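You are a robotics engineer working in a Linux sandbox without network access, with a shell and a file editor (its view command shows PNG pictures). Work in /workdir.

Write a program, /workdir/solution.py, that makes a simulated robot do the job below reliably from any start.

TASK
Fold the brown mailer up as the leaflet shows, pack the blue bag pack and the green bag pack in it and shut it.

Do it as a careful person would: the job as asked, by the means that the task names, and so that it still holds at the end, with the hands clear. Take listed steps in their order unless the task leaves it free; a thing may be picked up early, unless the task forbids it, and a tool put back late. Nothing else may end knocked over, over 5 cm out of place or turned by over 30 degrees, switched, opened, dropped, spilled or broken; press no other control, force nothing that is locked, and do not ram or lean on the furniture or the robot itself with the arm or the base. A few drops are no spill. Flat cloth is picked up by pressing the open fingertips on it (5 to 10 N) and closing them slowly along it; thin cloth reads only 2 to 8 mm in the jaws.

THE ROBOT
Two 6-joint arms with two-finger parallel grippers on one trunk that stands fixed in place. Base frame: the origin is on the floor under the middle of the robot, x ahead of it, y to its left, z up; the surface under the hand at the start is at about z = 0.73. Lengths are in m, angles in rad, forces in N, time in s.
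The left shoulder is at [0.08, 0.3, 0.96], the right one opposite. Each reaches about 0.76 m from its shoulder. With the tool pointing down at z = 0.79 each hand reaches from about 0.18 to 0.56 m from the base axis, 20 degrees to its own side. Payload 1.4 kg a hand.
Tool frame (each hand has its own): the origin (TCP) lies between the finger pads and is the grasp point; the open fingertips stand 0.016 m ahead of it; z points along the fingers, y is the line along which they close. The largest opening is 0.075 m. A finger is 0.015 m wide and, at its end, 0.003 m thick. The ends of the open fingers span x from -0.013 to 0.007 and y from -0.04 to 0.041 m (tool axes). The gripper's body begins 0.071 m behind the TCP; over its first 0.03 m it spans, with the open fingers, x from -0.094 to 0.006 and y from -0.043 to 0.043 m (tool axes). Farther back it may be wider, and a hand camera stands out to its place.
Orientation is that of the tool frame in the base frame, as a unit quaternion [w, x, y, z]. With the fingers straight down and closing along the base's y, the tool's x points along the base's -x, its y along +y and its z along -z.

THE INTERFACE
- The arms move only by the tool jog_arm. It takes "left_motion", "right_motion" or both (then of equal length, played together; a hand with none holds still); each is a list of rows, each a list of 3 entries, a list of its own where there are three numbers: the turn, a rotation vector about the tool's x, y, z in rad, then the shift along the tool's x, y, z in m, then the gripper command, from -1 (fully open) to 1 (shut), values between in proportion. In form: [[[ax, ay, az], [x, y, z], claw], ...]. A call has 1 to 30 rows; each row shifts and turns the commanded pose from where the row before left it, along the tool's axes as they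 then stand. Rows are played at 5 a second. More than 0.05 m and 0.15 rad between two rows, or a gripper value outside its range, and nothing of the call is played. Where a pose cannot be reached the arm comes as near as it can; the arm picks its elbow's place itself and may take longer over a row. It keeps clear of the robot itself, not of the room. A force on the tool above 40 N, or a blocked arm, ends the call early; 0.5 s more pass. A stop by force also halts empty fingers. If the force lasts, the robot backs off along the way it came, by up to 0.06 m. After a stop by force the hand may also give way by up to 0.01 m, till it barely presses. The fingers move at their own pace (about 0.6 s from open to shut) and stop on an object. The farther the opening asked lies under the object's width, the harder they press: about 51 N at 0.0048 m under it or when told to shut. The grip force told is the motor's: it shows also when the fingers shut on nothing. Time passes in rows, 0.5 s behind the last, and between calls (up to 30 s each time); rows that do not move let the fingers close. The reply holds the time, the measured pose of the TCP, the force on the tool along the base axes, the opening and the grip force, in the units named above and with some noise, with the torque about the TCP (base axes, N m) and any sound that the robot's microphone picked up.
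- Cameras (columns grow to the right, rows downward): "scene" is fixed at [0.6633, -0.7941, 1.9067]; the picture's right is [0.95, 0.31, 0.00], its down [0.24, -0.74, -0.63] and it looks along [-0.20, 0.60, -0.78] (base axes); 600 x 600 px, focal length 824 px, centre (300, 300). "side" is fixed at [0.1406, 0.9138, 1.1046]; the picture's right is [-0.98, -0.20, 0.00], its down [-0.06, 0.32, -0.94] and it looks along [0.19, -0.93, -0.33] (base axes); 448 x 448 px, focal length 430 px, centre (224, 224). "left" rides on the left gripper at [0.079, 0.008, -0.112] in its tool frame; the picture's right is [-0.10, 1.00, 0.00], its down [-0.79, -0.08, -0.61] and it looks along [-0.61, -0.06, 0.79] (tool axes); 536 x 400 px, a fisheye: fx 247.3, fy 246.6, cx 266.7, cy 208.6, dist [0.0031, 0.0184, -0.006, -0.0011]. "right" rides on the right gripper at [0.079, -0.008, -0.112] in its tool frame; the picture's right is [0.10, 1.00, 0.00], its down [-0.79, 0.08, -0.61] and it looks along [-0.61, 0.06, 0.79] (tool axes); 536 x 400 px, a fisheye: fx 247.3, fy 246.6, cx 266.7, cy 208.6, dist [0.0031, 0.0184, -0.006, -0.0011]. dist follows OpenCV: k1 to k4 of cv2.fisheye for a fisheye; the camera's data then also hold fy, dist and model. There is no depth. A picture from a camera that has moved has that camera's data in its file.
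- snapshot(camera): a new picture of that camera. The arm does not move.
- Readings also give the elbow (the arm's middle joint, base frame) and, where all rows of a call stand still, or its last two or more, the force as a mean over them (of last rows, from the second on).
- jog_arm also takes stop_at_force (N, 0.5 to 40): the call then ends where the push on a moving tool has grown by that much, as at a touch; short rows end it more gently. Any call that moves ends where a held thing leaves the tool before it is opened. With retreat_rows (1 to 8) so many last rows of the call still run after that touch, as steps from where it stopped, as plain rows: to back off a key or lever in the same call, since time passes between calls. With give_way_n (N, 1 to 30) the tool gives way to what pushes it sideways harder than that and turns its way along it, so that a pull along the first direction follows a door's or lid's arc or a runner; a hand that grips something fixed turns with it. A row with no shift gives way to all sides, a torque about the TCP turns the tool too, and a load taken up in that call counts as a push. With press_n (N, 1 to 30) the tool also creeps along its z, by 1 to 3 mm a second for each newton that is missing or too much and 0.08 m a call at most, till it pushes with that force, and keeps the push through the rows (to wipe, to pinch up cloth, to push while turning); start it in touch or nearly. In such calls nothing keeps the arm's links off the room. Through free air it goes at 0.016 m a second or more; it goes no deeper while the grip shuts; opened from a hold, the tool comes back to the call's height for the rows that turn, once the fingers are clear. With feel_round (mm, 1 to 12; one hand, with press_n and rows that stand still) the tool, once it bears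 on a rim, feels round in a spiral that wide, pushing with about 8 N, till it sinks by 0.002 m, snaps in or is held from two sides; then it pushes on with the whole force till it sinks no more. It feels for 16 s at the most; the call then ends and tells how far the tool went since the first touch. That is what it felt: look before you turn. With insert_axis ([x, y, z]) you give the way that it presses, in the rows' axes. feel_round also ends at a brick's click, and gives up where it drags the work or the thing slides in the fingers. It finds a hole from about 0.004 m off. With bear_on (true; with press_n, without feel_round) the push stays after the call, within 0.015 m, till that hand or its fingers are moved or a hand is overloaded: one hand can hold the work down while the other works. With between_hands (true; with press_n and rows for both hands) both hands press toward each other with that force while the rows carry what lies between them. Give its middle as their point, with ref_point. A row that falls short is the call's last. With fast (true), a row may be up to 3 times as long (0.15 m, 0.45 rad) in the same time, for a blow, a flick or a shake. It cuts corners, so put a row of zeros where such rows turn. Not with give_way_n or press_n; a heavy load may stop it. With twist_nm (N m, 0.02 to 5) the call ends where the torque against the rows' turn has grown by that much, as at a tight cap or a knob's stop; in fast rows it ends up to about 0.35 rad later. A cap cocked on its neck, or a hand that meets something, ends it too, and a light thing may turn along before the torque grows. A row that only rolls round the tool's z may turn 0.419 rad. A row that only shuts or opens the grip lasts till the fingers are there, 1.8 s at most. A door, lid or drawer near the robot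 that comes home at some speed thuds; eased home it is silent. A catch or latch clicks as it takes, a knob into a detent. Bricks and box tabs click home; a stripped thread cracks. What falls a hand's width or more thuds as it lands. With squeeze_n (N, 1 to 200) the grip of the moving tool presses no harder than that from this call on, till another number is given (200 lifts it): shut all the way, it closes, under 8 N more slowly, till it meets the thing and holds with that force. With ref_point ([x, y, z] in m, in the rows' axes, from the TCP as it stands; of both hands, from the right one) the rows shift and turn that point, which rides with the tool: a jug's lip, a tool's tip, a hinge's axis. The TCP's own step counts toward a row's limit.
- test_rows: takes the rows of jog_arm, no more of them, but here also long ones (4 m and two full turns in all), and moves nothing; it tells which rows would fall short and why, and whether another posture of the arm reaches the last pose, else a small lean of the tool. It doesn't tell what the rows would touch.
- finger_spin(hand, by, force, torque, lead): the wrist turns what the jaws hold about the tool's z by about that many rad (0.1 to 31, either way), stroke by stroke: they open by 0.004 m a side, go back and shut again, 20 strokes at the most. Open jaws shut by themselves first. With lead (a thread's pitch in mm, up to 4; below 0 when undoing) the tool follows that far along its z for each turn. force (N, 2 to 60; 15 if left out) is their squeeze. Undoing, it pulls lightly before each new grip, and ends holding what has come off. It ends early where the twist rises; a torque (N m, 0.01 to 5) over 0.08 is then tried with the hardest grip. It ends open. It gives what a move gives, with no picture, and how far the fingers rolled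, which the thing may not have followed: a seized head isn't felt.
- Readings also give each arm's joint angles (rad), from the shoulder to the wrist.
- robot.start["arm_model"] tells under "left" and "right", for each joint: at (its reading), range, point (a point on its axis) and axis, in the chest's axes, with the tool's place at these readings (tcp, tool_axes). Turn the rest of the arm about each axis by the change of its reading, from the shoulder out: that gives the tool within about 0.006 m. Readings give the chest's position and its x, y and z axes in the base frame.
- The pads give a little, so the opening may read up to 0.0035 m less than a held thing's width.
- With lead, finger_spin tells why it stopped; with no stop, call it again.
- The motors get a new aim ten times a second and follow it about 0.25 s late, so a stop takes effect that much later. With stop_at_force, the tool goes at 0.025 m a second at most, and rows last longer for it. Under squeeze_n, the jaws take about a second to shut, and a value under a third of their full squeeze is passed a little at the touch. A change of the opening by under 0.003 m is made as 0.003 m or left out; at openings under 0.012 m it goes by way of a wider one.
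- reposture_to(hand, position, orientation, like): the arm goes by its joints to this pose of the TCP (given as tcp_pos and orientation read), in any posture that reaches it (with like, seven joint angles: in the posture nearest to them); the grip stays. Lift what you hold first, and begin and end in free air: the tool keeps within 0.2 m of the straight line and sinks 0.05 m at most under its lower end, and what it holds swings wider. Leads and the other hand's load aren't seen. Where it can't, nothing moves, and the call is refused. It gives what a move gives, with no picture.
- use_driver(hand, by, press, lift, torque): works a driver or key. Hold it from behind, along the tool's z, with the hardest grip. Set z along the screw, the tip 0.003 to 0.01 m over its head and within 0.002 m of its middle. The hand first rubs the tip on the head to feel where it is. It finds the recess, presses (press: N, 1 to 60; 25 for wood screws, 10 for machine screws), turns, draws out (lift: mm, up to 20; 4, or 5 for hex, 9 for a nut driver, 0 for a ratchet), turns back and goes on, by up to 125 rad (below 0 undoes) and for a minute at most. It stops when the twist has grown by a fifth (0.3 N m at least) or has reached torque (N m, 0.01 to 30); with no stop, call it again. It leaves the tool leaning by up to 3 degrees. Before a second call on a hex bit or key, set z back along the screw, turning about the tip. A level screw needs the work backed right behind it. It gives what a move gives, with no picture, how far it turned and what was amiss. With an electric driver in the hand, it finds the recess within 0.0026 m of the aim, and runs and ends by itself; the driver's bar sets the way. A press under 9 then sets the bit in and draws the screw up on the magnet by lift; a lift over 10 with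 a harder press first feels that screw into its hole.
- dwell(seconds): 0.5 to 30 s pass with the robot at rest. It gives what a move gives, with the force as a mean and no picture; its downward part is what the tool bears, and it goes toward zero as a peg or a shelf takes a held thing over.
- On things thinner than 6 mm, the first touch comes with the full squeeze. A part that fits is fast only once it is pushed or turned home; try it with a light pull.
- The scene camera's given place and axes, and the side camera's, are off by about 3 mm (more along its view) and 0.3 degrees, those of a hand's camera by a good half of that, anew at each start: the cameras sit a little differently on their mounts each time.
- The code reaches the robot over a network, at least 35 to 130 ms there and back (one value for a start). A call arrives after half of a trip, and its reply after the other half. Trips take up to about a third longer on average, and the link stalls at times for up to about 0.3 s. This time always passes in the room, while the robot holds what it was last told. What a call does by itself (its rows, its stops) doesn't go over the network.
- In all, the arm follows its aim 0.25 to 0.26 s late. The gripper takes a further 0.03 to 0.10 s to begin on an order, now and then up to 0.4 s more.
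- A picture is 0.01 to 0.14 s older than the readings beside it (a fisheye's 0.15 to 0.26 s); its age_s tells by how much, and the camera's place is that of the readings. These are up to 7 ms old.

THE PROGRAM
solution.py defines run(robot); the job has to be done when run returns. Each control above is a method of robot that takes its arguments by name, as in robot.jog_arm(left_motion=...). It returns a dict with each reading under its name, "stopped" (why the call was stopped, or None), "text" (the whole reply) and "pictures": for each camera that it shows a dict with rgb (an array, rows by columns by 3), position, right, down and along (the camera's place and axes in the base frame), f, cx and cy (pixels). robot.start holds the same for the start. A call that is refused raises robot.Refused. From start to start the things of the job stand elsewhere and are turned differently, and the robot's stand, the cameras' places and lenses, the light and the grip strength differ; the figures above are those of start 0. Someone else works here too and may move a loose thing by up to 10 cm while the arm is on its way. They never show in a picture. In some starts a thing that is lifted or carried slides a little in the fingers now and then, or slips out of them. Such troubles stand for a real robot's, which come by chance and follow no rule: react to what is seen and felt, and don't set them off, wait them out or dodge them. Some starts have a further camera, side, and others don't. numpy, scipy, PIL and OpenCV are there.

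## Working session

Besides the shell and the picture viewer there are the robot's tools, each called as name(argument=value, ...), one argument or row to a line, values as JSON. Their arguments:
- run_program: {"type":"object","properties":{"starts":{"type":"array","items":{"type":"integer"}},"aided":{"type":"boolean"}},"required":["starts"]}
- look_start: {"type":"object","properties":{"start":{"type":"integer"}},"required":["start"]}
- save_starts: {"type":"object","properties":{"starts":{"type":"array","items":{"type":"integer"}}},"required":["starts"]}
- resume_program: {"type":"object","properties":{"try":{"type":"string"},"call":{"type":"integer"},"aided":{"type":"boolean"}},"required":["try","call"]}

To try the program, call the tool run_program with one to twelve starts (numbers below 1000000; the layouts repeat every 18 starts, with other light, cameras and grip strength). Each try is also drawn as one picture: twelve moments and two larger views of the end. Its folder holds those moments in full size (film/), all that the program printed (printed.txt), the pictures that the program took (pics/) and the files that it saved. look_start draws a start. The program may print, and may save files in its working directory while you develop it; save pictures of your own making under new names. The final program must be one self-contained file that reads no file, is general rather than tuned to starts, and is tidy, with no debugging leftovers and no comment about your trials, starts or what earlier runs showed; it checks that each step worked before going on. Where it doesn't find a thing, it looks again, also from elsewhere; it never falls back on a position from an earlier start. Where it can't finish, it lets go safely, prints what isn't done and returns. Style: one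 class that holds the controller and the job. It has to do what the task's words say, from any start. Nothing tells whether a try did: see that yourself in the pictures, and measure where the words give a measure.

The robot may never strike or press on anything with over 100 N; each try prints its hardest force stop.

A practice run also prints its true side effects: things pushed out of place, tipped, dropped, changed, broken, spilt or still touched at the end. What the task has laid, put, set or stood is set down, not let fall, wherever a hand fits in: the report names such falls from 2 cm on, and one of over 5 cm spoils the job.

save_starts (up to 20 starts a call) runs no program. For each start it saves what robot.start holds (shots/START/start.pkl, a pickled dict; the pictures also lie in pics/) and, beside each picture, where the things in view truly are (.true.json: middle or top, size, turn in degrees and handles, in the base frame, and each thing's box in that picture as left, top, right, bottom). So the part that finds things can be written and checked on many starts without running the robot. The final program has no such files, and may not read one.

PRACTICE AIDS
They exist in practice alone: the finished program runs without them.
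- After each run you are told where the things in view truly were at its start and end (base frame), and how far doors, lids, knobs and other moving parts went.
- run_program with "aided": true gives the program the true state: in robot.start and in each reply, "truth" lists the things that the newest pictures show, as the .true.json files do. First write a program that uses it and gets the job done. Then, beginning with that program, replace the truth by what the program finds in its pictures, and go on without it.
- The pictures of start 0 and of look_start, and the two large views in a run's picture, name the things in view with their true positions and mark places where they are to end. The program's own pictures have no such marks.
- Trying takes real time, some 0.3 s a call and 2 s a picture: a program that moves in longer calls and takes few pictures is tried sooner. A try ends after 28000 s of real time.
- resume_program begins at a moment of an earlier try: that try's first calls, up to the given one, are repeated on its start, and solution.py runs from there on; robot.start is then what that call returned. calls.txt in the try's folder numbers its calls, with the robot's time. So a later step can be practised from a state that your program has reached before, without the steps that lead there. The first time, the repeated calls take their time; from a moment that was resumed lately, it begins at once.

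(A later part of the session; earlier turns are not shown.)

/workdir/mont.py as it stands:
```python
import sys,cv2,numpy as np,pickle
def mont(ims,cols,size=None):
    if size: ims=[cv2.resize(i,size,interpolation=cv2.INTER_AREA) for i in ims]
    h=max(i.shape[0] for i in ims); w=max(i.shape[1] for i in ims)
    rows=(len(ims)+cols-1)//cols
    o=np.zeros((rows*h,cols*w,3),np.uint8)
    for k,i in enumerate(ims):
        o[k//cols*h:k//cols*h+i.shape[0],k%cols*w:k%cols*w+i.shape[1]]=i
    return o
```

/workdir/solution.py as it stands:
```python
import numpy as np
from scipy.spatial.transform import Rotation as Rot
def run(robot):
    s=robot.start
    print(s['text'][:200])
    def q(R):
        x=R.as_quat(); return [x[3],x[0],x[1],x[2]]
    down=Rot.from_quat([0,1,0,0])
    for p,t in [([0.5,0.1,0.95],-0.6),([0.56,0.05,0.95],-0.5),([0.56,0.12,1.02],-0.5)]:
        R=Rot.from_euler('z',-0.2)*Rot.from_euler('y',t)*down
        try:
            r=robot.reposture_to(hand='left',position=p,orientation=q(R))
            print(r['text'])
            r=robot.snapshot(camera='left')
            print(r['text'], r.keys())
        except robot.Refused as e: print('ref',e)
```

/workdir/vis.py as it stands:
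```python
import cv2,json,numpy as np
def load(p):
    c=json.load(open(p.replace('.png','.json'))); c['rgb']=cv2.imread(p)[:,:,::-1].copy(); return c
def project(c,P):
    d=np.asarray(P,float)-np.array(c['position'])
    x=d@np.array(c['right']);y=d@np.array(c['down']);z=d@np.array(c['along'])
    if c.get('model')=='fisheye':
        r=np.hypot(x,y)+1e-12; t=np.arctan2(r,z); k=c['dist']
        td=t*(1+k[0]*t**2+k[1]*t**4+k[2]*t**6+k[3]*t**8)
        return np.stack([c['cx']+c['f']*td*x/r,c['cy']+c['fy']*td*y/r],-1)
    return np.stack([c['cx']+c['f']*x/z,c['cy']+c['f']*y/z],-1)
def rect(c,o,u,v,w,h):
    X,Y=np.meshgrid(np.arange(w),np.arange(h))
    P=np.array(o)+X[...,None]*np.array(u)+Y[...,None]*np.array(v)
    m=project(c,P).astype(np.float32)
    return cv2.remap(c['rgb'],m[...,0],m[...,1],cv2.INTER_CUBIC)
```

View /workdir/v/a.png

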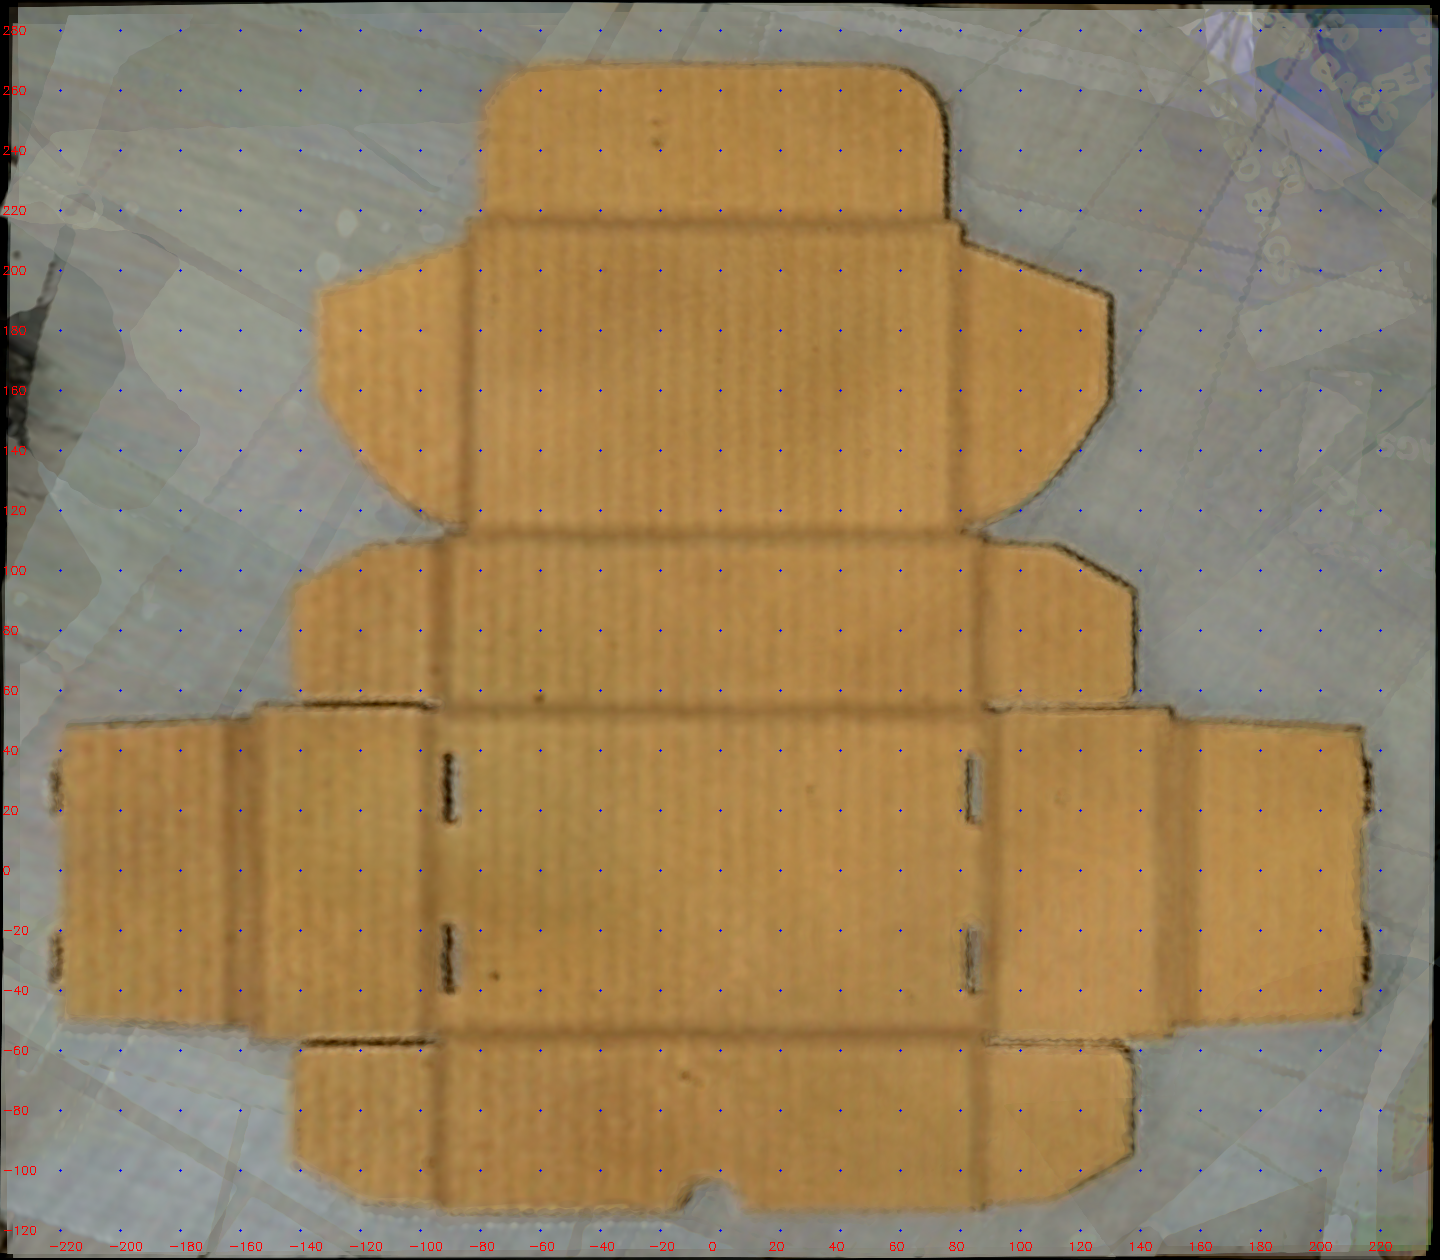

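```bash
cd /workdir
cat > kin.py <<'E'
import numpy as np
from scipy.spatial.transform import Rotation as Rot
def rv(v): return Rot.from_rotvec(v).as_matrix()
def logR(R): return Rot.from_matrix(R).as_rotvec()
def q2R(q): return Rot.from_quat([q[1],q[2],q[3],q[0]]).as_matrix()
def R2q(R):
    x=Rot.from_matrix(R).as_quat(); return [float(x[3]),float(x[0]),float(x[1]),float(x[2])]
def Rz(a): return rv([0,0,a])
def Ry(a): return rv([0,a,0])
def Rx(a): return rv([a,0,0])
DOWN=np.diag([-1.,1,-1])
J=[0,1,3,4,5,6]
class Kin:
    def __init__(s,m,chest=(0,0,0.96)):
        s.at=np.array(m['at'])[J]; s.rng=np.array(m['range'])[J]
        s.pt=np.array(m['point'])[J]+chest; a=np.array(m['axis'])[J]; s.ax=a/np.linalg.norm(a,axis=1)[:,None]
        s.tcp=np.array(m['tcp'])+chest; s.R=Rot.from_matrix(np.array(m['tool_axes']).T).as_matrix()
        s.K=[np.cross(np.eye(3),a) for a in s.ax]; s.K2=[k@k for k in s.K]
    def fk(s,q,full=False):
        R=np.eye(3);t=np.zeros(3);P=[];A=[]
        for i in range(6):
            P.append(R@s.pt[i]+t);A.append(R@s.ax[i])
            d=q[i]-s.at[i]
            r=np.eye(3)+np.sin(d)*s.K[i]+(1-np.cos(d))*s.K2[i]
            t=t+R@(s.pt[i]-r@s.pt[i]);R=R@r
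        p=R@s.tcp+t
        if full: return p,R@s.R,np.array(P),np.array(A)
        return p,R@s.R
    def jac(s,q):
        p,R,P,A=s.fk(q,True)
        return p,R,np.vstack([np.cross(A,p-P).T,A.T])
    def ik(s,p,R,q0,it=60,margin=0.0):
        q=np.array(q0,float);W=np.array([1,1,1,.2,.2,.2])
        for i in range(it):
            p1,R1,Jm=s.jac(q);e=np.r_[p-p1,logR(R@R1.T)]*W
            if np.linalg.norm(e)<2e-5: break
            Jw=Jm*W[:,None]
            dq=np.linalg.solve(Jw.T@Jw+1e-4*np.eye(6),Jw.T@e)
            q=np.clip(q+dq/max(1,np.abs(dq).max()/0.4),s.rng[:,0]+margin,s.rng[:,1]-margin)
        return q,np.linalg.norm(e)
E
cat > e1.py <<'E'
import os,pickle,time
np.set_printoptions(precision=4,suppress=True,linewidth=200)
def run(robot):
    print(os.getcwd(), os.path.exists('/workdir/kin.py'))
    s=robot.start
    K=Kin(s['arm_model']['left'])
    def show(r,tag):
        q=np.array(r['left_joint angles'])[J]
        p,R=K.fk(q)
        print(tag,r['time_s'],r['left_tcp_pos'],np.degrees(logR(q2R(r['left_orientation'])@DOWN.T)).round(2),'fk',(p-r['left_tcp_pos'])*1000,r['left_wrist_force'],list(r['pictures']) if 'pictures' in r else None,r['stopped'])
    show(s,'start')
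    Z=[0,0,0]
    t=time.time()
    for i in range(2):
        r=robot.jog_arm(left_motion=[[Z,Z,-1]]);show(r,'zero')
    for i in range(3):
        r=robot.jog_arm(left_motion=[[Z,[-0.01,0,0],-1]]*5);show(r,'+x50')
        r=robot.jog_arm(left_motion=[[Z,[0.01,0,0],-1]]*5);show(r,'-x50')
    for i in range(8):
        r=robot.jog_arm(left_motion=[[Z,[0,0,0.002],-1]]);show(r,'-z2')
    for i in range(8):
        r=robot.jog_arm(left_motion=[[Z,[0,0.002,0],-1]]);show(r,'y2')
    print(time.time()-t)
    print(r['text'])
    print(robot.test_rows(left_motion=[[Z,[-0.4,0,0],-1]]))
E
cat kin.py e1.py > solution.py
```

```text
(no output)
```

run_program(
  starts=[4],
)

```text
start 4: the program ran to its end; ended at 25 s after 25 calls; force stops 0; side effects: none; picture: runs/003_start4/film.png
truly, at the start (base frame, m): brown mailer middle [0.333, -0.014, 0.731], turned -70.0 degrees; blue bag pack middle [0.328, 0.343, 0.738], turned 163.0 degrees; brown mailer inside top [0.337, -0.013, 0.733], turned -70.0 degrees; green bag pack middle [0.518, -0.204, 0.738], turned 70.0 degrees; brown mailer right inner wall middle [0.398, -0.19, 0.731], turned to 0.0 degrees (shut 90.0, open 0.0); brown mailer right front ear middle [0.295, -0.149, 0.731], turned to -0.0 degrees (shut 90.0, open 0.0); brown mailer right wall top middle [0.387, -0.16, 0.731], turned to 0.0 degrees (shut 90.0, open 0.0); brown mailer left inner wall middle [0.268, 0.162, 0.731], turned to 0.0 degrees (shut 90.0, open 0.0); brown mailer right outer wall middle [0.376, -0.129, 0.731], turned to -0.0 degrees (shut 90.0, open 0.0); brown mailer left wall top middle [0.279, 0.132, 0.731], turned to 0.0 degrees (shut 90.0, open 0.0)
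truly, at the end (base frame, m): brown mailer middle [0.333, -0.014, 0.731], turned -70.0 degrees; blue bag pack middle [0.328, 0.343, 0.738], turned 163.0 degrees; brown mailer inside top [0.337, -0.013, 0.733], turned -70.0 degrees; green bag pack middle [0.518, -0.204, 0.738], turned 70.0 degrees; brown mailer right inner wall middle [0.398, -0.19, 0.731], turned to 0.0 degrees (shut 90.0, open 0.0); brown mailer right front ear middle [0.295, -0.149, 0.731], turned to -0.0 degrees (shut 90.0, open 0.0); brown mailer right wall top middle [0.387, -0.16, 0.731], turned to 0.0 degrees (shut 90.0, open 0.0); brown mailer left inner wall middle [0.268, 0.162, 0.731], turned to 0.0 degrees (shut 90.0, open 0.0); brown mailer right outer wall middle [0.376, -0.129, 0.731], turned to -0.0 degrees (shut 90.0, open 0.0); brown mailer left wall top middle [0.279, 0.132, 0.731], turned to 0.0 degrees (shut 90.0, open 0.0)
truly, parts that move: brown mailer right inner wall turns from 90 (shut) to 0 (open) degrees: 0 at the start, 0 to 0 on the way, 0 at the end; brown mailer right front ear turns from 90 (shut) to 0 (open) degrees: -0 at the start, -0 to -0 on the way, -0 at the end; brown mailer right wall top turns from 90 (shut) to 0 (open) degrees: 0 at the start, 0 to 0 on the way, 0 at the end; brown mailer left inner wall turns from 90 (shut) to 0 (open) degrees: 0 at the start, 0 to 0 on the way, 0 at the end; brown mailer right outer wall turns from 90 (shut) to 0 (open) degrees: -0 at the start, -0 to -0 on the way, -0 at the end; brown mailer left wall top turns from 90 (shut) to 0 (open) degrees: 0 at the start, 0 to 0 on the way, 0 at the end; brown mailer left back ear turns from 90 (shut) to 0 (open) degrees: 0 at the start, 0 to 0 on the way, 0 at the end; brown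 mailer left lid wing turns from 90 (shut) to 0 (open) degrees: 0 at the start, 0 to 0 on the way, 0 at the end
4 -0.3256  0.2934] [3.5, 1.7, 1.7] [] None
-z2 15.5 [0.2579, 0.475, 0.9829] [0.23 0.46 0.69] fk [-0.3189 -0.1984 -0.0083] [3.0, 2.9, 2.5] [] None
-z2 16.4 [0.2578, 0.4749, 0.9805] [0.23 0.46 0.69] fk [-0.2249 -0.1027  0.1211] [2.7, 2.0, 1.8] [] None
-z2 17.2 [0.2573, 0.4748, 0.978] [0.23 0.46 0.69] fk [-0.1483 -0.3069 -0.3317] [4.6, 2.0, 1.8] [] None
-z2 18.0 [0.2575, 0.4746, 0.9756] [0.34 0.46 0.8 ] fk [0.0081 0.1491 0.2283] [4.2, 1.8, 2.1] [] None
y2 18.8 [0.2572, 0.4752, 0.9755] [0.34 0.46 0.8 ] fk [-0.2501 -0.0284 -0.1381] [2.5, -0.2, 1.2] [] None
y2 19.6 [0.2565, 0.4764, 0.9754] [0.34 0.46 0.8 ] fk [-0.4305 -0.1136 -0.0374] [2.7, 0.8, 0.4] [] None
y2 20.4 [0.2555, 0.4776, 0.9755] [0.34 0.46 0.8 ] fk [-0.1405 -0.3104 -0.1364] [0.5, -1.0, 0.0] [] None
y2 21.2 [0.2546, 0.4791, 0.9755] [0.34 0.46 0.8 ] fk [-0.4907 -0.1827 -0.135 ] [0.9, -1.2, -0.1] [] None
y2 22.0 [0.2535, 0.4806, 0.9756] [0.34 0.46 0.8 ] fk [-0.2593  0.2783  0.1982] [-0.8, -1.7, -2.2] [] None
y2 22.9 [0.2522, 0.4826, 0.9754] [0.34 0.46 0.8 ] fk [-0.0272 -0.3262 -0.0873] [-2.2, -1.6, -1.6] [] None
y2 23.7 [0.2519, 0.4831, 0.9755] [0.34 0.46 0.8 ] fk [-0.0952 -0.2218 -0.1863] [-1.8, -3.9, -2.6] [] None
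y2 24.5 [0.252, 0.4858, 0.9768] [0.46 0.23 0.8 ] fk [-0.124  -0.3016  0.0328] [-2.8, -4.2, -2.9] [] None
15.763333559036255
time_s: 24.5
left_tcp_pos: [0.252, 0.4858, 0.9768]
left_orientation: [-0.002, -0.007, 1.0, 0.004]
left_wrist_force: [-2.8, -4.2, -2.9]
left_ft_torque: [-0.03, -0.03, 0.03]
left_grip_width: 0.075
left_finger_force: 0.2
left_joint angles: [-0.663, 0.105, 0.0, 1.728, 1.306, 1.58, -0.649]
left_elbow: [0.0982, 0.3291, 1.2229]
right_tcp_pos: [0.2747, -0.4532, 0.9689]
right_orientation: [-0.001, 0.005, 1.0, -0.002]
right_wrist_force: [0.5, 0.1, 0.9]
right_ft_torque: [0.01, -0.02, -0.02]
right_grip_width: 0.075
right_finger_force: 0.0
right_joint angles: [-0.534, 0.108, 0.0, 1.754, 1.278, 1.576, -0.525]
right_elbow: [0.1022, -0.325, 1.2221]
left joints allow a turn about the tool's z of: [1.396, -2.967]
chest position: [0.0001, 0.0001, 0.96]
chest axes: [[1.0, 0.0, 0.0], [0.0, 1.0, 0.0], [0.0, 0.0, 1.0]]
{'stopped': None, 'text': 'left hand would fall short: row 1 (row 1: joint 4 at its end (1 is at the shoulder); short by 0.246 m and 0.0 rad; no clear posture reaches the last pose from here)', 'left hand would fall short': 'row 1 (row 1: joint 4 at its end (1 is at the shoulder); short by 0.246 m and 0.0 rad; no clear posture reaches the last pose from here)', 'pictures': {}}
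```

```bash
cd /workdir; head -16 runs/003_start4/printed.txt | cut -c1-150
```

```text
/workdir/runs/003_start4 True
start 0.0 [0.2559, 0.4752, 0.9935] [ 0.8  -0.23  0.46] fk [-0.1101  0.0011 -0.0804] [0.0, 0.6, -0.2] ['scene', 'right', 'left', 'side'] None
zero 0.8 [0.2559, 0.4752, 0.9935] [ 0.8  -0.23  0.46] fk [-0.1101  0.0011 -0.0804] [-0.3, -0.9, -0.4] [] None
zero 1.6 [0.2559, 0.4752, 0.9935] [ 0.8  -0.23  0.46] fk [-0.1101  0.0011 -0.0804] [0.3, 0.2, -0.4] [] None
+x50 3.4 [0.3014, 0.4762, 0.9931] [ 0.8  -0.46  0.23] fk [-0.2922  0.1877 -0.0477] [-4.2, -1.3, -3.4] [] None
-x50 5.0 [0.2586, 0.4738, 0.9928] [0.34 0.46 1.15] fk [ 0.1205 -0.1986  0.385 ] [3.9, 1.4, 1.6] [] None
+x50 6.6 [0.3024, 0.4767, 0.9929] [ 1.03 -0.69  0.  ] fk [-0.2387  0.4219 -0.0686] [-3.8, -1.8, -2.4] [] None
-x50 8.2 [0.2581, 0.473, 0.9924] [0.23 0.46 1.03] fk [ 0.0564  0.2004 -0.3723] [3.7, 1.9, 1.6] [] None
+x50 9.9 [0.303, 0.4767, 0.9938] [ 1.03 -0.69  0.  ] fk [ 0.1153  0.3035 -0.3687] [-5.4, -1.7, -2.6] [] None
-x50 11.5 [0.2587, 0.4743, 0.9935] [0.34 0.46 1.15] fk [-0.3165  0.1183 -0.0998] [3.1, 1.5, 1.5] [] None
-z2 12.3 [0.2578, 0.4745, 0.9909] [0.34 0.46 0.8 ] fk [ 0.0602 -0.1441 -0.169 ] [3.5, 1.3, 1.1] [] None
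-z2 13.1 [0.2579, 0.4745, 0.9889] [0.34 0.46 0.69] fk [ 0.0067 -0.1108 -0.1865] [3.8, 1.7, 1.1] [] None
-z2 13.9 [0.2577, 0.4745, 0.987] [0.34 0.46 0.69] fk [ 0.1998 -0.1158 -0.0718] [3.3, 2.5, 1.8] [] None
-z2 14.7 [0.2583, 0.475, 0.9853] [0.34 0.34 0.69] fk [ 0.0054 -0.3256  0.2934] [3.5, 1.7, 1.7] [] None
-z2 15.5 [0.2579, 0.475, 0.9829] [0.23 0.46 0.69] fk [-0.3189 -0.1984 -0.0083] [3.0, 2.9, 2.5] [] None
-z2 16.4 [0.2578, 0.4749, 0.9805] [0.23 0.46 0.69] fk [-0.2249 -0.1027  0.1211] [2.7, 2.0, 1.8] [] None
```

View /workdir/runs/003_start4/film.png

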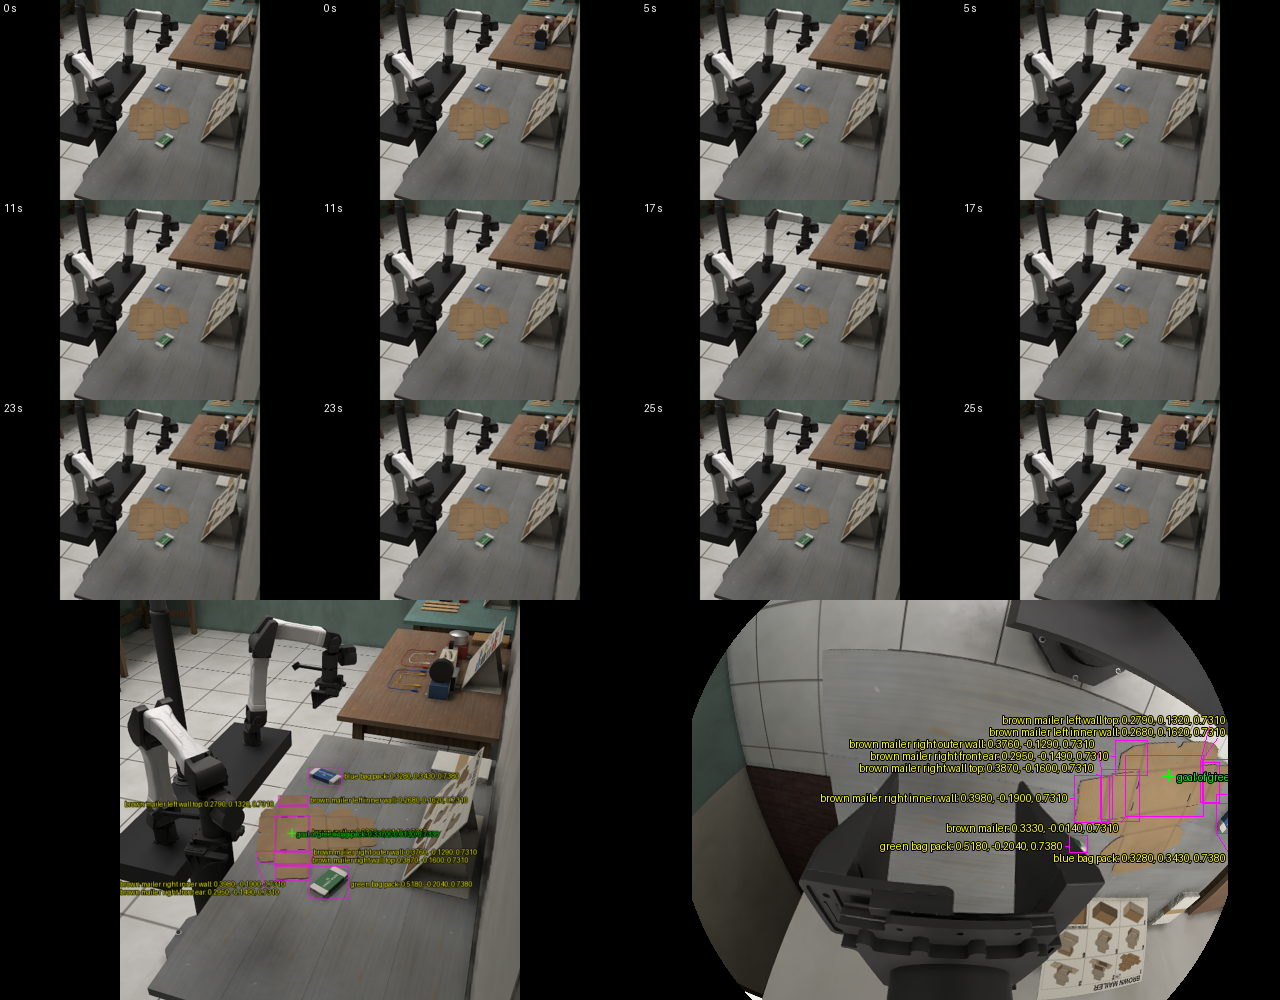

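```bash
cd /workdir
cat > dev.py <<'E'
import numpy as np,pickle,time,cv2
from kin import *
np.set_printoptions(precision=4,suppress=True,linewidth=200)
H=('left','right')
class Dev:
    def __init__(s,robot,state=None):
        s.robot=robot;r=robot.start;s.log=[];s.n=0
        if state: s.__dict__.update(state)
        else:
            s.model=r['arm_model']
            s.cmd={h:(np.array(r[h+'_tcp_pos']),q2R(r[h+'_orientation'])) for h in H}
            s.grip={h:-1. for h in H}; s.truth={}
        s.K={h:Kin(s.model[h]) for h in H}
        s.note(r)
    def note(s,r):
        if 'left_tcp_pos' in r: s.r=r
        t=r.get('truth')
        if t:
            for x in (t['things'] if isinstance(t,dict) else t): s.truth[x['name']]=x
    def pose(s,h): return np.array(s.r[h+'_tcp_pos']),q2R(s.r[h+'_orientation'])
    def q(s,h): return np.array(s.r[h+'_joint angles'])[J]
    def play(s,paths,**kw):
        n=max(len(p) for p in paths.values())
        for i0 in range(0,n,30):
            a={}
            for h,path in paths.items():
                rows=[]
                for i in range(i0,min(n,i0+30)):
                    p,R,g=path[min(i,len(path)-1)];p0,R0=s.cmd[h]
                    rows.append([logR(R0.T@R).tolist(),(R0.T@(p-p0)).tolist(),float(g)])
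                    s.cmd[h]=(np.array(p),R);s.grip[h]=g
                a[h+'_motion']=rows
            r=s.robot.jog_arm(**a,**kw);s.n+=1;s.note(r)
            s.log.append(dict(kind='jog',n=s.n,cmd=dict(s.cmd),r={k:v for k,v in r.items() if k!='pictures'}))
            if r['stopped']: print('stopped',r['stopped']);return r
        return r
    def line(s,h,p,R,g=None,v=0.04,w=0.13,n=None):
        p0,R0=s.cmd[h];d=logR(R0.T@R);p=np.array(p,float)
        if g is None: g=s.grip[h]
        n=n or max(1,int(np.ceil(max(np.linalg.norm(p-p0)/v,np.linalg.norm(d)/w))))
        return [(p0+(p-p0)*t,R0@rv(d*t),g) for t in np.arange(1,n+1)/n]
    def snap(s,c):
        r=s.robot.snapshot(camera=c);s.n+=1;s.note(r);cam=r['pictures'][c]
        s.log.append(dict(kind='snap',n=s.n,c=c,cam=cam,cmd=dict(s.cmd),r={k:v for k,v in s.r.items() if k!='pictures'},truth=r.get('truth')))
        return cam
    def save(s): pickle.dump(dict(log=s.log,model=s.model,truth=s.truth,start={k:v for k,v in s.robot.start.items()}),open('log.pkl','wb'))
E
cat > solution.py <<'E'
import sys; sys.path.insert(0,'/workdir')
from dev import *
def run(robot):
    d=Dev(robot);rng=np.random.default_rng(1)
    m=d.truth['brown mailer'];a=np.radians(m['yaw']);c=np.array(m['centre'])+Rz(a)@[0,0.04,0]
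    park={'left':np.array([0.28,0.42,0.95]),'right':np.array([0.28,-0.42,0.95])}
    d.play({h:d.line(h,park[h],DOWN) for h in H})
    d.snap('scene')
    for h,sg in (('left',1),('right',-1)):
        k=0
        while k<22:
            p=c+[rng.uniform(-.08,.08),sg*rng.uniform(-.03,.14),rng.uniform(0.04,0.16)]
            az=np.arctan2(p[1]-sg*.3,p[0]-.06)
            R=Rz(az+rng.uniform(-1,1)*0.5)@Ry(rng.uniform(-.6,.35))@Rx(rng.uniform(-.5,.5))@DOWN@Rz(rng.uniform(-1.2,1.2))
            path=d.line(h,p,R);q=d.q(h);ok=True
            for pp,RR,g in path:
                q,e=d.K[h].ik(pp,RR,q,margin=0.08)
                if e>1e-3 or q[2]<0.4: ok=False;break
            if not ok: continue
            d.play({h:path+[path[-1]]});d.snap(h);k+=1
        d.play({h:d.line(h,park[h],DOWN)})
    d.save()
E
```

```text
(no output)
```

run_program(
  starts=[7,10],
  aided=true,
)

```text
start 7: the program ran to its end; ended at 132 s after 92 calls; force stops 0; side effects: none; picture: runs/004_start7/film.png
truly, at the start (base frame, m): brown mailer middle [0.428, -0.045, 0.731], turned -76.0 degrees; blue bag pack middle [0.487, 0.255, 0.738], turned 167.0 degrees; brown mailer inside top [0.431, -0.044, 0.733], turned -76.0 degrees; green bag pack middle [0.616, -0.266, 0.738], turned 96.0 degrees; brown mailer left front ear middle [0.321, 0.046, 0.731], turned to -0.0 degrees (shut 90.0, open 0.0); brown mailer left wall top middle [0.39, 0.107, 0.731], turned to 0.0 degrees (shut 90.0, open 0.0); brown mailer left inner wall middle [0.383, 0.138, 0.731], turned to 0.0 degrees (shut 90.0, open 0.0); brown mailer left outer wall middle [0.398, 0.075, 0.731], turned to -0.0 degrees (shut 90.0, open 0.0); brown mailer left back ear middle [0.48, 0.085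, 0.731], turned to 0.0 degrees (shut 90.0, open 0.0); brown mailer front wall middle [0.347, -0.065, 0.731], turned to 0.0 degrees (shut 90.0, open 0.0); brown mailer back wall middle [0.509, -0.025, 0.731], turned to -0.0 degrees (shut 90.0, open 0.0); brown mailer left lid wing middle [0.564, 0.095, 0.731], turned to 0.0 degrees (shut 90.0, open 0.0); brown mailer right front ear middle [0.375, -0.175, 0.731], turned to -0.0 degrees (shut 90.0, open 0.0); brown mailer lid middle [0.588, -0.005, 0.731], turned to -0.0 degrees (shut 90.0, open 0.0); brown mailer right outer wall middle [0.457, -0.164, 0.731], turned to -0.0 degrees (shut 90.0, open 0.0); brown mailer right back ear middle [0.534, -0.136, 0.731], turned to 0.0 degrees (shut 90.0, open 0.0)
truly, at the end (base frame, m): brown mailer middle [0.426, -0.042, 0.732], turned -76.0 degrees; blue bag pack middle [0.487, 0.255, 0.738], turned 167.0 degrees; brown mailer inside top [0.43, -0.041, 0.733], turned -76.0 degrees; green bag pack middle [0.616, -0.266, 0.738], turned 96.0 degrees; brown mailer right front ear middle [0.373, -0.172, 0.732], turned to 0.0 degrees (shut 90.0, open 0.0); brown mailer right inner wall middle [0.471, -0.224, 0.732], turned to -0.0 degrees (shut 90.0, open 0.0); brown mailer left inner wall middle [0.381, 0.141, 0.732], turned to -0.0 degrees (shut 90.0, open 0.0); brown mailer right wall top middle [0.463, -0.193, 0.732], turned to -0.0 degrees (shut 90.0, open 0.0); brown mailer right outer wall middle [0.455, -0.161, 0.732], turned to 0.0 degrees (shut 90.0, open 0.0); brown mailer left wall top middle [0.388, 0.109, 0.732], turned to -0.0 degrees (shut 90.0, open 0.0); brown mailer left outer wall middle [0.396, 0.078, 0.732], turned to 0.0 degrees (shut 90.0, open 0.0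); brown mailer front wall middle [0.345, -0.062, 0.732], turned to 0.0 degrees (shut 90.0, open 0.0); brown mailer left front ear middle [0.319, 0.049, 0.732], turned to 0.0 degrees (shut 90.0, open 0.0); brown mailer left back ear middle [0.478, 0.088, 0.732], turned to 0.0 degrees (shut 90.0, open 0.0); brown mailer right back ear middle [0.533, -0.132, 0.732], turned to 0.0 degrees (shut 90.0, open 0.0)
truly, parts that move: brown mailer left front ear turns from 90 (shut) to 0 (open) degrees: -0 at the start, -0 to -0 on the way, 0 at the end; brown mailer left wall top turns from 90 (shut) to 0 (open) degrees: 0 at the start, 0 to 0 on the way, -0 at the end; brown mailer left inner wall turns from 90 (shut) to 0 (open) degrees: 0 at the start, 0 to 0 on the way, -0 at the end; brown mailer left outer wall turns from 90 (shut) to 0 (open) degrees: -0 at the start, -0 to -0 on the way, 0 at the end; brown mailer left back ear turns from 90 (shut) to 0 (open) degrees: 0 at the start, 0 to 0 on the way, 0 at the end; brown mailer front wall turns from 90 (shut) to 0 (open) degrees: 0 at the start, 0 to 0 on the way, 0 at the end; brown mailer back wall turns from 90 (shut) to 0 (open) degrees: -0 at the start, -0 to -0 on the way, -0 at the end; brown mailer left lid wing turns from 90 (shut) to 0 (open) degrees: 0 at the start, 0 to 0 on the way, 0 at the end

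start 10: the program ran to its end; ended at 133 s after 92 calls; force stops 0; side effects: none; picture: runs/004_start10/film.png
truly, at the start (base frame, m): brown mailer middle [0.37, 0.041, 0.731], turned -107.0 degrees; blue bag pack middle [0.437, 0.379, 0.738], turned 4.0 degrees; brown mailer inside top [0.374, 0.04, 0.733], turned -107.0 degrees; green bag pack middle [0.503, -0.232, 0.738], turned -156.0 degrees; brown mailer right inner wall middle [0.314, -0.139, 0.731], turned to 0.0 degrees (shut 90.0, open 0.0); brown mailer right wall top middle [0.324, -0.108, 0.731], turned to 0.0 degrees (shut 90.0, open 0.0); brown mailer left inner wall middle [0.426, 0.22, 0.731], turned to 0.0 degrees (shut 90.0, open 0.0); brown mailer right outer wall middle [0.333, -0.076, 0.731], turned to -0.0 degrees (shut 90.0, open 0.0); brown mailer right back ear middle [0.415, -0.092, 0.731], turned to 0.0 degrees (shut 90.0, open 0.0); brown mailer left front ear middle [0.326, 0.174, 0.731], turned to -0.0 degrees (shut 90.0, open 0.0); brown mailer left wall top middle [0.417, 0.19, 0.731], turned to 0.0 degrees (shut 90.0, open 0.0)
truly, at the end (base frame, m): brown mailer middle [0.37, 0.041, 0.732], turned -107.0 degrees; blue bag pack middle [0.437, 0.379, 0.738], turned 4.0 degrees; brown mailer inside top [0.374, 0.04, 0.733], turned -107.0 degrees; green bag pack middle [0.503, -0.232, 0.738], turned -156.0 degrees; brown mailer left inner wall middle [0.426, 0.22, 0.732], turned to -0.0 degrees (shut 90.0, open 0.0); brown mailer left front ear middle [0.326, 0.174, 0.732], turned to 0.0 degrees (shut 90.0, open 0.0); brown mailer left wall top middle [0.417, 0.19, 0.732], turned to -0.0 degrees (shut 90.0, open 0.0); brown mailer right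 inner wall middle [0.314, -0.139, 0.732], turned to -0.0 degrees (shut 90.0, open 0.0); brown mailer left outer wall middle [0.407, 0.158, 0.732], turned to 0.0 degrees (shut 90.0, open 0.0); brown mailer right wall top middle [0.324, -0.108, 0.732], turned to -0.0 degrees (shut 90.0, open 0.0); brown mailer right outer wall middle [0.333, -0.076, 0.732], turned to -0.0 degrees (shut 90.0, open 0.0); brown mailer right back ear middle [0.415, -0.092, 0.731], turned to 0.0 degrees (shut 90.0, open 0.0); brown mailer front wall middle [0.291, 0.066, 0.732], turned to 0.0 degrees (shut 90.0, open 0.0); brown mailer left back ear middle [0.483, 0.125, 0.732], turned to 0.0 degrees (shut 90.0, open 0.0); brown mailer right front ear middle [0.258, -0.043, 0.732], turned to -0.0 degrees (shut 90.0, open 0.0); brown mailer right lid wing middle [0.498, -0.107, 0.731], turned to 0.0 degrees (shut 90.0, open 0.0)
truly, parts that move: brown mailer right inner wall turns from 90 (shut) to 0 (open) degrees: 0 at the start, 0 to 0 on the way, -0 at the end; brown mailer right wall top turns from 90 (shut) to 0 (open) degrees: 0 at the start, 0 to 0 on the way, -0 at the end; brown mailer left inner wall turns from 90 (shut) to 0 (open) degrees: 0 at the start, 0 to 0 on the way, -0 at the end; brown mailer right outer wall turns from 90 (shut) to 0 (open) degrees: -0 at the start, -0 to -0 on the way, -0 at the end; brown mailer right back ear turns from 90 (shut) to 0 (open) degrees: 0 at the start, 0 to 0 on the way, 0 at the end; brown mailer left front ear turns from 90 (shut) to 0 (open) degrees: -0 at the start, -0 to -0 on the way, 0 at the end; brown mailer left wall top turns from 90 (shut) to 0 (open) degrees: 0 at the start, 0 to 0 on the way, -0 at the end; brown mailer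 left outer wall turns from 90 (shut) to 0 (open) degrees: -0 at the start, -0 to -0 on the way, 0 at the end
```

```bash
cd /workdir; cat > blank.py <<'E'
import numpy as np,cv2
from kin import *
from vis import project
HALF=[(0,-103.5),(5,-104.5),(9,-108),(11,-113),(90,-113),(90,-111),(116,-110),(140,-95),(140,-60),(137,-57.5),(152.5,-55.5),(152.5,-51.5),(217,-49),(217,49),(152.5,51.5),(152.5,55.5),(137,57.5),(140,60),(140,95),(116,110),(90,111),(84,113.5),(98,120),(110,129),(122,142),(132.5,158),(132.5,192),(82,210.5),(82,217),(78,217),(78,253),(76,261),(70,267),(62,269.5),(0,269.5)]
OUT=np.array(HALF+[(-x,y) for x,y in HALF[-2:0:-1]])/1000
def samples(step=0.005):
    P=[];N=[]
    for a,b in zip(OUT,np.roll(OUT,-1,0)):
        L=np.linalg.norm(b-a)
        if L<0.008: continue
        t=(b-a)/L;n=max(1,int((L-0.004)/step))
        for u in (np.arange(n)+.5)/n:
            P.append(a+t*(0.002+u*(L-0.004)));N.append([t[1],-t[0]])
    return np.array(P),np.array(N)
SP,SN=samples()
def brown(rgb):
    f=cv2.GaussianBlur(rgb.astype(np.float32),(0,0),0.7)
    return (f[...,0]-f[...,2])/(f.sum(2)+40),f.mean(2)
def samp(im,uv): return cv2.remap(im,uv[...,0].astype(np.float32),uv[...,1].astype(np.float32),cv2.INTER_LINEAR,borderValue=np.nan)
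def moved(cam,x):
    c=dict(cam);R=rv(x[3:]);c['position']=np.array(cam['position'])+x[:3]
    for k in('right','down','along'):c[k]=R@np.array(cam[k])
    return c
def fitcam(cam,T,out=False):
    R,t=T;b,lum=brown(cam['rgb'])
    P0=np.c_[SP,np.zeros(len(SP))]@R.T+t;N=np.c_[SN,np.zeros(len(SP))]@R.T
    x=np.zeros(6)
    for rad in (30,24,16,10,6,4,3,3):
        c=moved(cam,x)
        facing=((c['position']-P0)*N).sum(1)>0
        P=P0+np.where(facing,-0.0015,0.0015)[:,None]*[0,0,1]
        u=project(c,P);tn=project(c,P+np.cross([0,0,1],N)*1e-3)-u;tn/=np.linalg.norm(tn,axis=1)[:,None]
        n=np.c_[tn[:,1],-tn[:,0]];n*=np.sign(((project(c,P+N*1e-3)-u)*n).sum(1))[:,None]
        ts=np.arange(-rad-3,rad+3.1,0.5);G=u[:,None]+n[:,None]*ts[None,:,None]
        B=samp(b,G);L=samp(lum,G)
        g=(B[:,:-4]-B[:,4:]);g[(L[:,4:]<55)|np.isnan(g)]=0
        g=g[:,4:-4];tt=ts[6:-6]
        k=g.argmax(1);i=np.arange(len(k));w=g[i,k];kk=k.clip(1,g.shape[1]-2)
        a,m,e=g[i,kk-1],g[i,kk],g[i,kk+1];off=tt[kk]+0.5*np.clip(0.5*(a-e)/(a-2*m+e-1e-9),-1,1)
        ok=(w>0.04)&(k==kk);tgt=u+n*off[:,None]
        for it in range(4):
            f=lambda x:((project(moved(cam,x),P[ok])-tgt[ok])*n[ok]).sum(1)
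            r=f(x);Jm=np.array([(f(x+np.eye(6)[j]*1e-5)-r)/1e-5 for j in range(6)]).T
            W=1/(1+(r/max(0.6,rad/5))**2)
            Pr=np.diag([1/.01**2]*3+[1/.06**2]*3)*(1+rad**2/10)
            Hs=Jm.T@(Jm*W[:,None])+Pr
            x=x-np.linalg.solve(Hs,Jm.T@(W*r)+Pr@x)
    r=f(x)
    if out: return x,r,ok,u,tgt
    return x,np.median(np.abs(r)),int((np.abs(r)<1).sum()),np.linalg.inv(Hs)
E
cat > a1.py <<'E'
import pickle,sys
from blank import *
from mont import mont
np.set_printoptions(precision=1,suppress=True,linewidth=200)
for run in sys.argv[1:]:
    D=pickle.load(open(f'runs/{run}/log.pkl','rb'));res=[];ims=[]
    for e in D['log']:
        if e['kind']!='snap' or e['c']=='scene':continue
        tr=e['truth'];th={t['name']:t for t in (tr['things'] if isinstance(tr,dict) else tr)}
        if 'brown mailer' in th: m=th['brown mailer']
        T=(Rz(np.radians(m['yaw'])),np.array(m['centre'][:2]+[0.7315]))
        h=e['c'];x,med,n,C=fitcam(e['cam'],T)
        p=np.array(e['r'][h+'_tcp_pos']);R=q2R(e['r'][h+'_orientation']);cp=np.array(e['cam']['position'])
        dt=cp+x[:3]+rv(x[3:])@(p-cp)-p
        print(h[0],m['centre'][:2],'tcp',dt*1000,'rot',np.degrees(x[3:]),'tool',np.degrees(R.T@x[3:]),round(med,2),n,'lag',(p-e['cmd'][h][0])*1000)
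        res.append((h,e,x,C,n))
        c=moved(e['cam'],x);im=e['cam']['rgb'][:,:,::-1].copy()
        for u in project(c,np.c_[SP,np.zeros(len(SP))]@T[0].T+T[1]): cv2.circle(im,tuple(int(a) for a in u),1,(0,0,255),-1)
        ims.append(im)
    pickle.dump(res,open(f'runs/{run}/fit.pkl','wb'))
    cv2.imwrite('v/a.png',mont(ims[0:3]+ims[22:25],3))
E
python3 a1.py 004_start7
```

```text
l [0.428, -0.045] tcp [-3.  11.3 -5. ] rot [1.8 3.7 2.3] tool [ 0.8  4.2 -2. ] 0.23 160 lag [-5.2  1.5  3.6]
l [0.428, -0.045] tcp [ 8.3 10.9 -3.5] rot [2.2 1.6 3. ] tool [-0.4  2.5 -3.1] 0.28 140 lag [4.  2.5 5.6]
l [0.428, -0.045] tcp [-2.3 18.  -8.1] rot [3.6 4.7 3.1] tool [ 2.2  4.6 -4.2] 0.25 169 lag [ -0.3   8.5 -11. ]
l [0.428, -0.045] tcp [ 4.6  7.4 -2.8] rot [1.5 2.7 1.6] tool [ 2.   2.7 -0.8] 0.26 108 lag [ -2.6   1.9 -10.2]
l [0.428, -0.045] tcp [  3.4  15.1 -12. ] rot [2.7 3.3 2.7] tool [ 2.5  4.1 -1.6] 0.19 106 lag [0.  7.7 6.8]
l [0.428, -0.045] tcp [ 0.2  8.1 -5.7] rot [2.3 3.  2.1] tool [-0.4  2.8 -3.2] 0.24 185 lag [ 2.3  3.7 -3.4]
l [0.428, -0.045] tcp [-1.2 13.7 -4.8] rot [1.6 3.6 2.6] tool [ 4.4  0.8 -1.4] 0.43 136 lag [ -4.2   1.6 -11.5]
l [0.428, -0.045] tcp [-1.7  8.1 -8. ] rot [1.5 3.3 0.3] tool [-2.6  2.4  0.9] 0.34 119 lag [ -4.3  -3.4 -11.9]
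l [0.428, -0.045] tcp [ 4.4 12.8 -2.8] rot [3.3 3.1 3.3] tool [ 0.8  2.9 -4.7] 0.32 115 lag [4.3 4.3 4. ]
l [0.426, -0.042] tcp [ 2.1  9.  -9.2] rot [1.8 3.5 0.5] tool [-3.8  0.7 -1. ] 0.34 132 lag [-2.9  1.  -9.2]
l [0.426, -0.042] tcp [ 0.8 11.1 -4.3] rot [2.  3.7 3.5] tool [ 2.1  2.9 -4.2] 0.29 197 lag [ -3.    2.  -13.5]
l [0.426, -0.042] tcp [ 1.5  7.7 -4. ] rot [1.8 2.7 0.3] tool [-1.6  2.8 -0.3] 0.22 178 lag [-3.  -3.7  4.6]
l [0.426, -0.042] tcp [ 5.3 16.6 -8.6] rot [3.5 2.9 2.4] tool [ 4.   2.4 -2. ] 0.2 113 lag [ -1.4   3.  -11.5]
l [0.426, -0.042] tcp [ 3.5 10.7 -3.5] rot [2.8 2.1 0.5] tool [-1.2  3.3  0.4] 0.26 172 lag [-2.  -3.1  4.1]
l [0.426, -0.042] tcp [ 3.3 10.1 -5.9] rot [2.  2.1 3.5] tool [-0.6  3.  -3.3] 0.25 135 lag [3.6 1.  8.6]
l [0.426, -0.042] tcp [-0.5 13.  -7.9] rot [2.7 3.9 0.5] tool [-0.9  4.6  0.9] 0.27 175 lag [-3.4  2.7 -8. ]
l [0.426, -0.042] tcp [ 3.2  8.6 -7.2] rot [1.  2.4 3.5] tool [ 1.4  2.  -3.5] 0.36 175 lag [ 1.7 -2.7  8.8]
l [0.426, -0.042] tcp [ 2.4  7.2 -1. ] rot [2.3 2.8 0.6] tool [-1.   3.4 -0.9] 0.24 165 lag [  0.5  -0.1 -10.1]
l [0.426, -0.042] tcp [ 1.  15.4 -2.3] rot [3.2 3.1 3.4] tool [ 2.7  2.9 -3.9] 0.28 134 lag [-1.5  6.1  5.8]
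l [0.426, -0.042] tcp [ 0.9  7.5 -6.9] rot [ 1.5  2.9 -0.1] tool [-1.9  2.5  1. ] 0.31 121 lag [ -2.3  -5.4 -11.9]
l [0.426, -0.042] tcp [ 2.   7.8 -2.1] rot [2.6 3.1 0.5] tool [-4.1  0.1  0.1] 0.25 127 lag [-3.   1.6 -8.6]
l [0.426, -0.042] tcp [ 1.9  6.1 -3.4] rot [2.7 4.4 2.9] tool [-2.2  2.8 -4.8] 0.17 165 lag [-1.5 -0.2  1.6]
r [0.426, -0.042] tcp [-2.2  5.6  9.9] rot [-0.2 -4.6  4. ] tool [ 1.8 -3.2 -4.9] 0.26 132 lag [-3.6 -4.9  3.5]
r [0.426, -0.042] tcp [ 3.5 14.5  2.6] rot [ 3.1 -3.8  4.3] tool [ 4.2 -1.3 -4.9] 0.21 98 lag [  1.2   0.6 -10.1]
r [0.426, -0.042] tcp [-3.6  9.4  7.6] rot [-1.  -0.7  5.5] tool [ 0.1 -3.1 -4.7] 0.23 191 lag [ 0.5  0.  -3.2]
r [0.426, -0.042] tcp [ 2.1  3.3 14.1] rot [-0.8 -6.5  3.2] tool [ 4.1 -1.6 -5.8] 0.18 158 lag [ -3.5  -0.9 -12.4]
r [0.426, -0.042] tcp [-0.8 11.8 11. ] rot [-0.4 -4.   6.7] tool [-0.  -4.8 -6.1] 0.22 224 lag [ 1.3  6.  -3.7]
r [0.426, -0.042] tcp [ 0.  13.1  4.5] rot [ 2.1 -2.5  3.4] tool [ 3.6 -2.2 -2. ] 0.21 150 lag [0.6 0.1 4.6]
r [0.426, -0.042] tcp [-6.4 -0.3  3.4] rot [-0.7 -6.6  6. ] tool [-0.3 -2.2 -8.7] 0.28 138 lag [ -3.   -1.5 -10.8]
r [0.426, -0.042] tcp [-3.2 12.3  8.3] rot [-0.7 -1.3  5.2] tool [-3.7  0.7 -3.9] 0.25 106 lag [ 0.2 -0.2  5.2]
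r [0.426, -0.042] tcp [-3.2  9.2 12.2] rot [-0.9 -3.1  3.7] tool [ 2.  -3.  -3.4] 0.19 194 lag [-2.7  0.7 -7.7]
r [0.426, -0.042] tcp [5.6 2.6 0.3] rot [ 1.4 -7.8  5.4] tool [ 1.7 -4.4 -8.3] 0.25 171 lag [ 1.6 -0.9  4.1]
r [0.426, -0.042] tcp [-3.8 10.3  4.6] rot [ 0.8 -0.4  4.7] tool [-1.1 -3.2 -3.4] 0.18 110 lag [1.7 2.1 7.7]
r [0.426, -0.042] tcp [-4.4  2.9  7. ] rot [-1.4 -3.7  6.1] tool [-0.6 -3.1 -6.6] 0.27 193 lag [ 0.4 -6.  -7.4]
r [0.426, -0.042] tcp [ 2.4 13.1 11. ] rot [ 1.3 -5.5  3.8] tool [ 3.7 -2.1 -5.4] 0.18 129 lag [-0.9  2.4  6.5]
r [0.426, -0.042] tcp [-2.  12.1  5.4] rot [ 1.1 -2.7  7. ] tool [-3.1 -3.4 -6. ] 0.26 173 lag [-0.7  5.5  3.1]
r [0.426, -0.042] tcp [-3.5  6.4  9.5] rot [-0.7 -3.6  4.4] tool [ 0.4 -3.6 -4.5] 0.31 220 lag [-2.3  0.7 -6.6]
r [0.426, -0.042] tcp [-0.3 -1.3  3.5] rot [-1.  -8.   4.8] tool [ 0.5 -3.8 -8.5] 0.22 144 lag [-0.3 -1.4  1.9]
r [0.426, -0.042] tcp [2.9 6.6 5.9] rot [ 2.2 -5.2  4.5] tool [-0.1 -5.1 -5.1] 0.28 152 lag [2.9 1.6 8.1]
r [0.426, -0.042] tcp [-3.7 10.6  4.9] rot [ 0.2 -2.3  6.9] tool [-4.  -1.8 -5.8] 0.26 149 lag [-2.5 -1.9 -7.1]
r [0.426, -0.042] tcp [-4.9  7.7 10. ] rot [-0.9 -3.9  4.2] tool [-1.5 -3.4 -4.5] 0.26 168 lag [-2.   0.6 -7.5]
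r [0.426, -0.042] tcp [ 6.  10.2 -1.5] rot [ 2.7 -4.9  4.2] tool [ 1.4 -5.3 -4.4] 0.27 142 lag [-1.3  5.2  4.2]
r [0.426, -0.042] tcp [0.6 4.3 9.3] rot [-0.3 -4.6  4.2] tool [ 2.5 -1.6 -5.5] 0.23 209 lag [-2.4  1.  -3.8]
r [0.426, -0.042] tcp [ 6.6 17.5 -1.6] rot [ 4.7 -4.2  4.3] tool [ 4.7  0.  -6. ] 0.2 99 lag [1.9 1.5 5.4]
```

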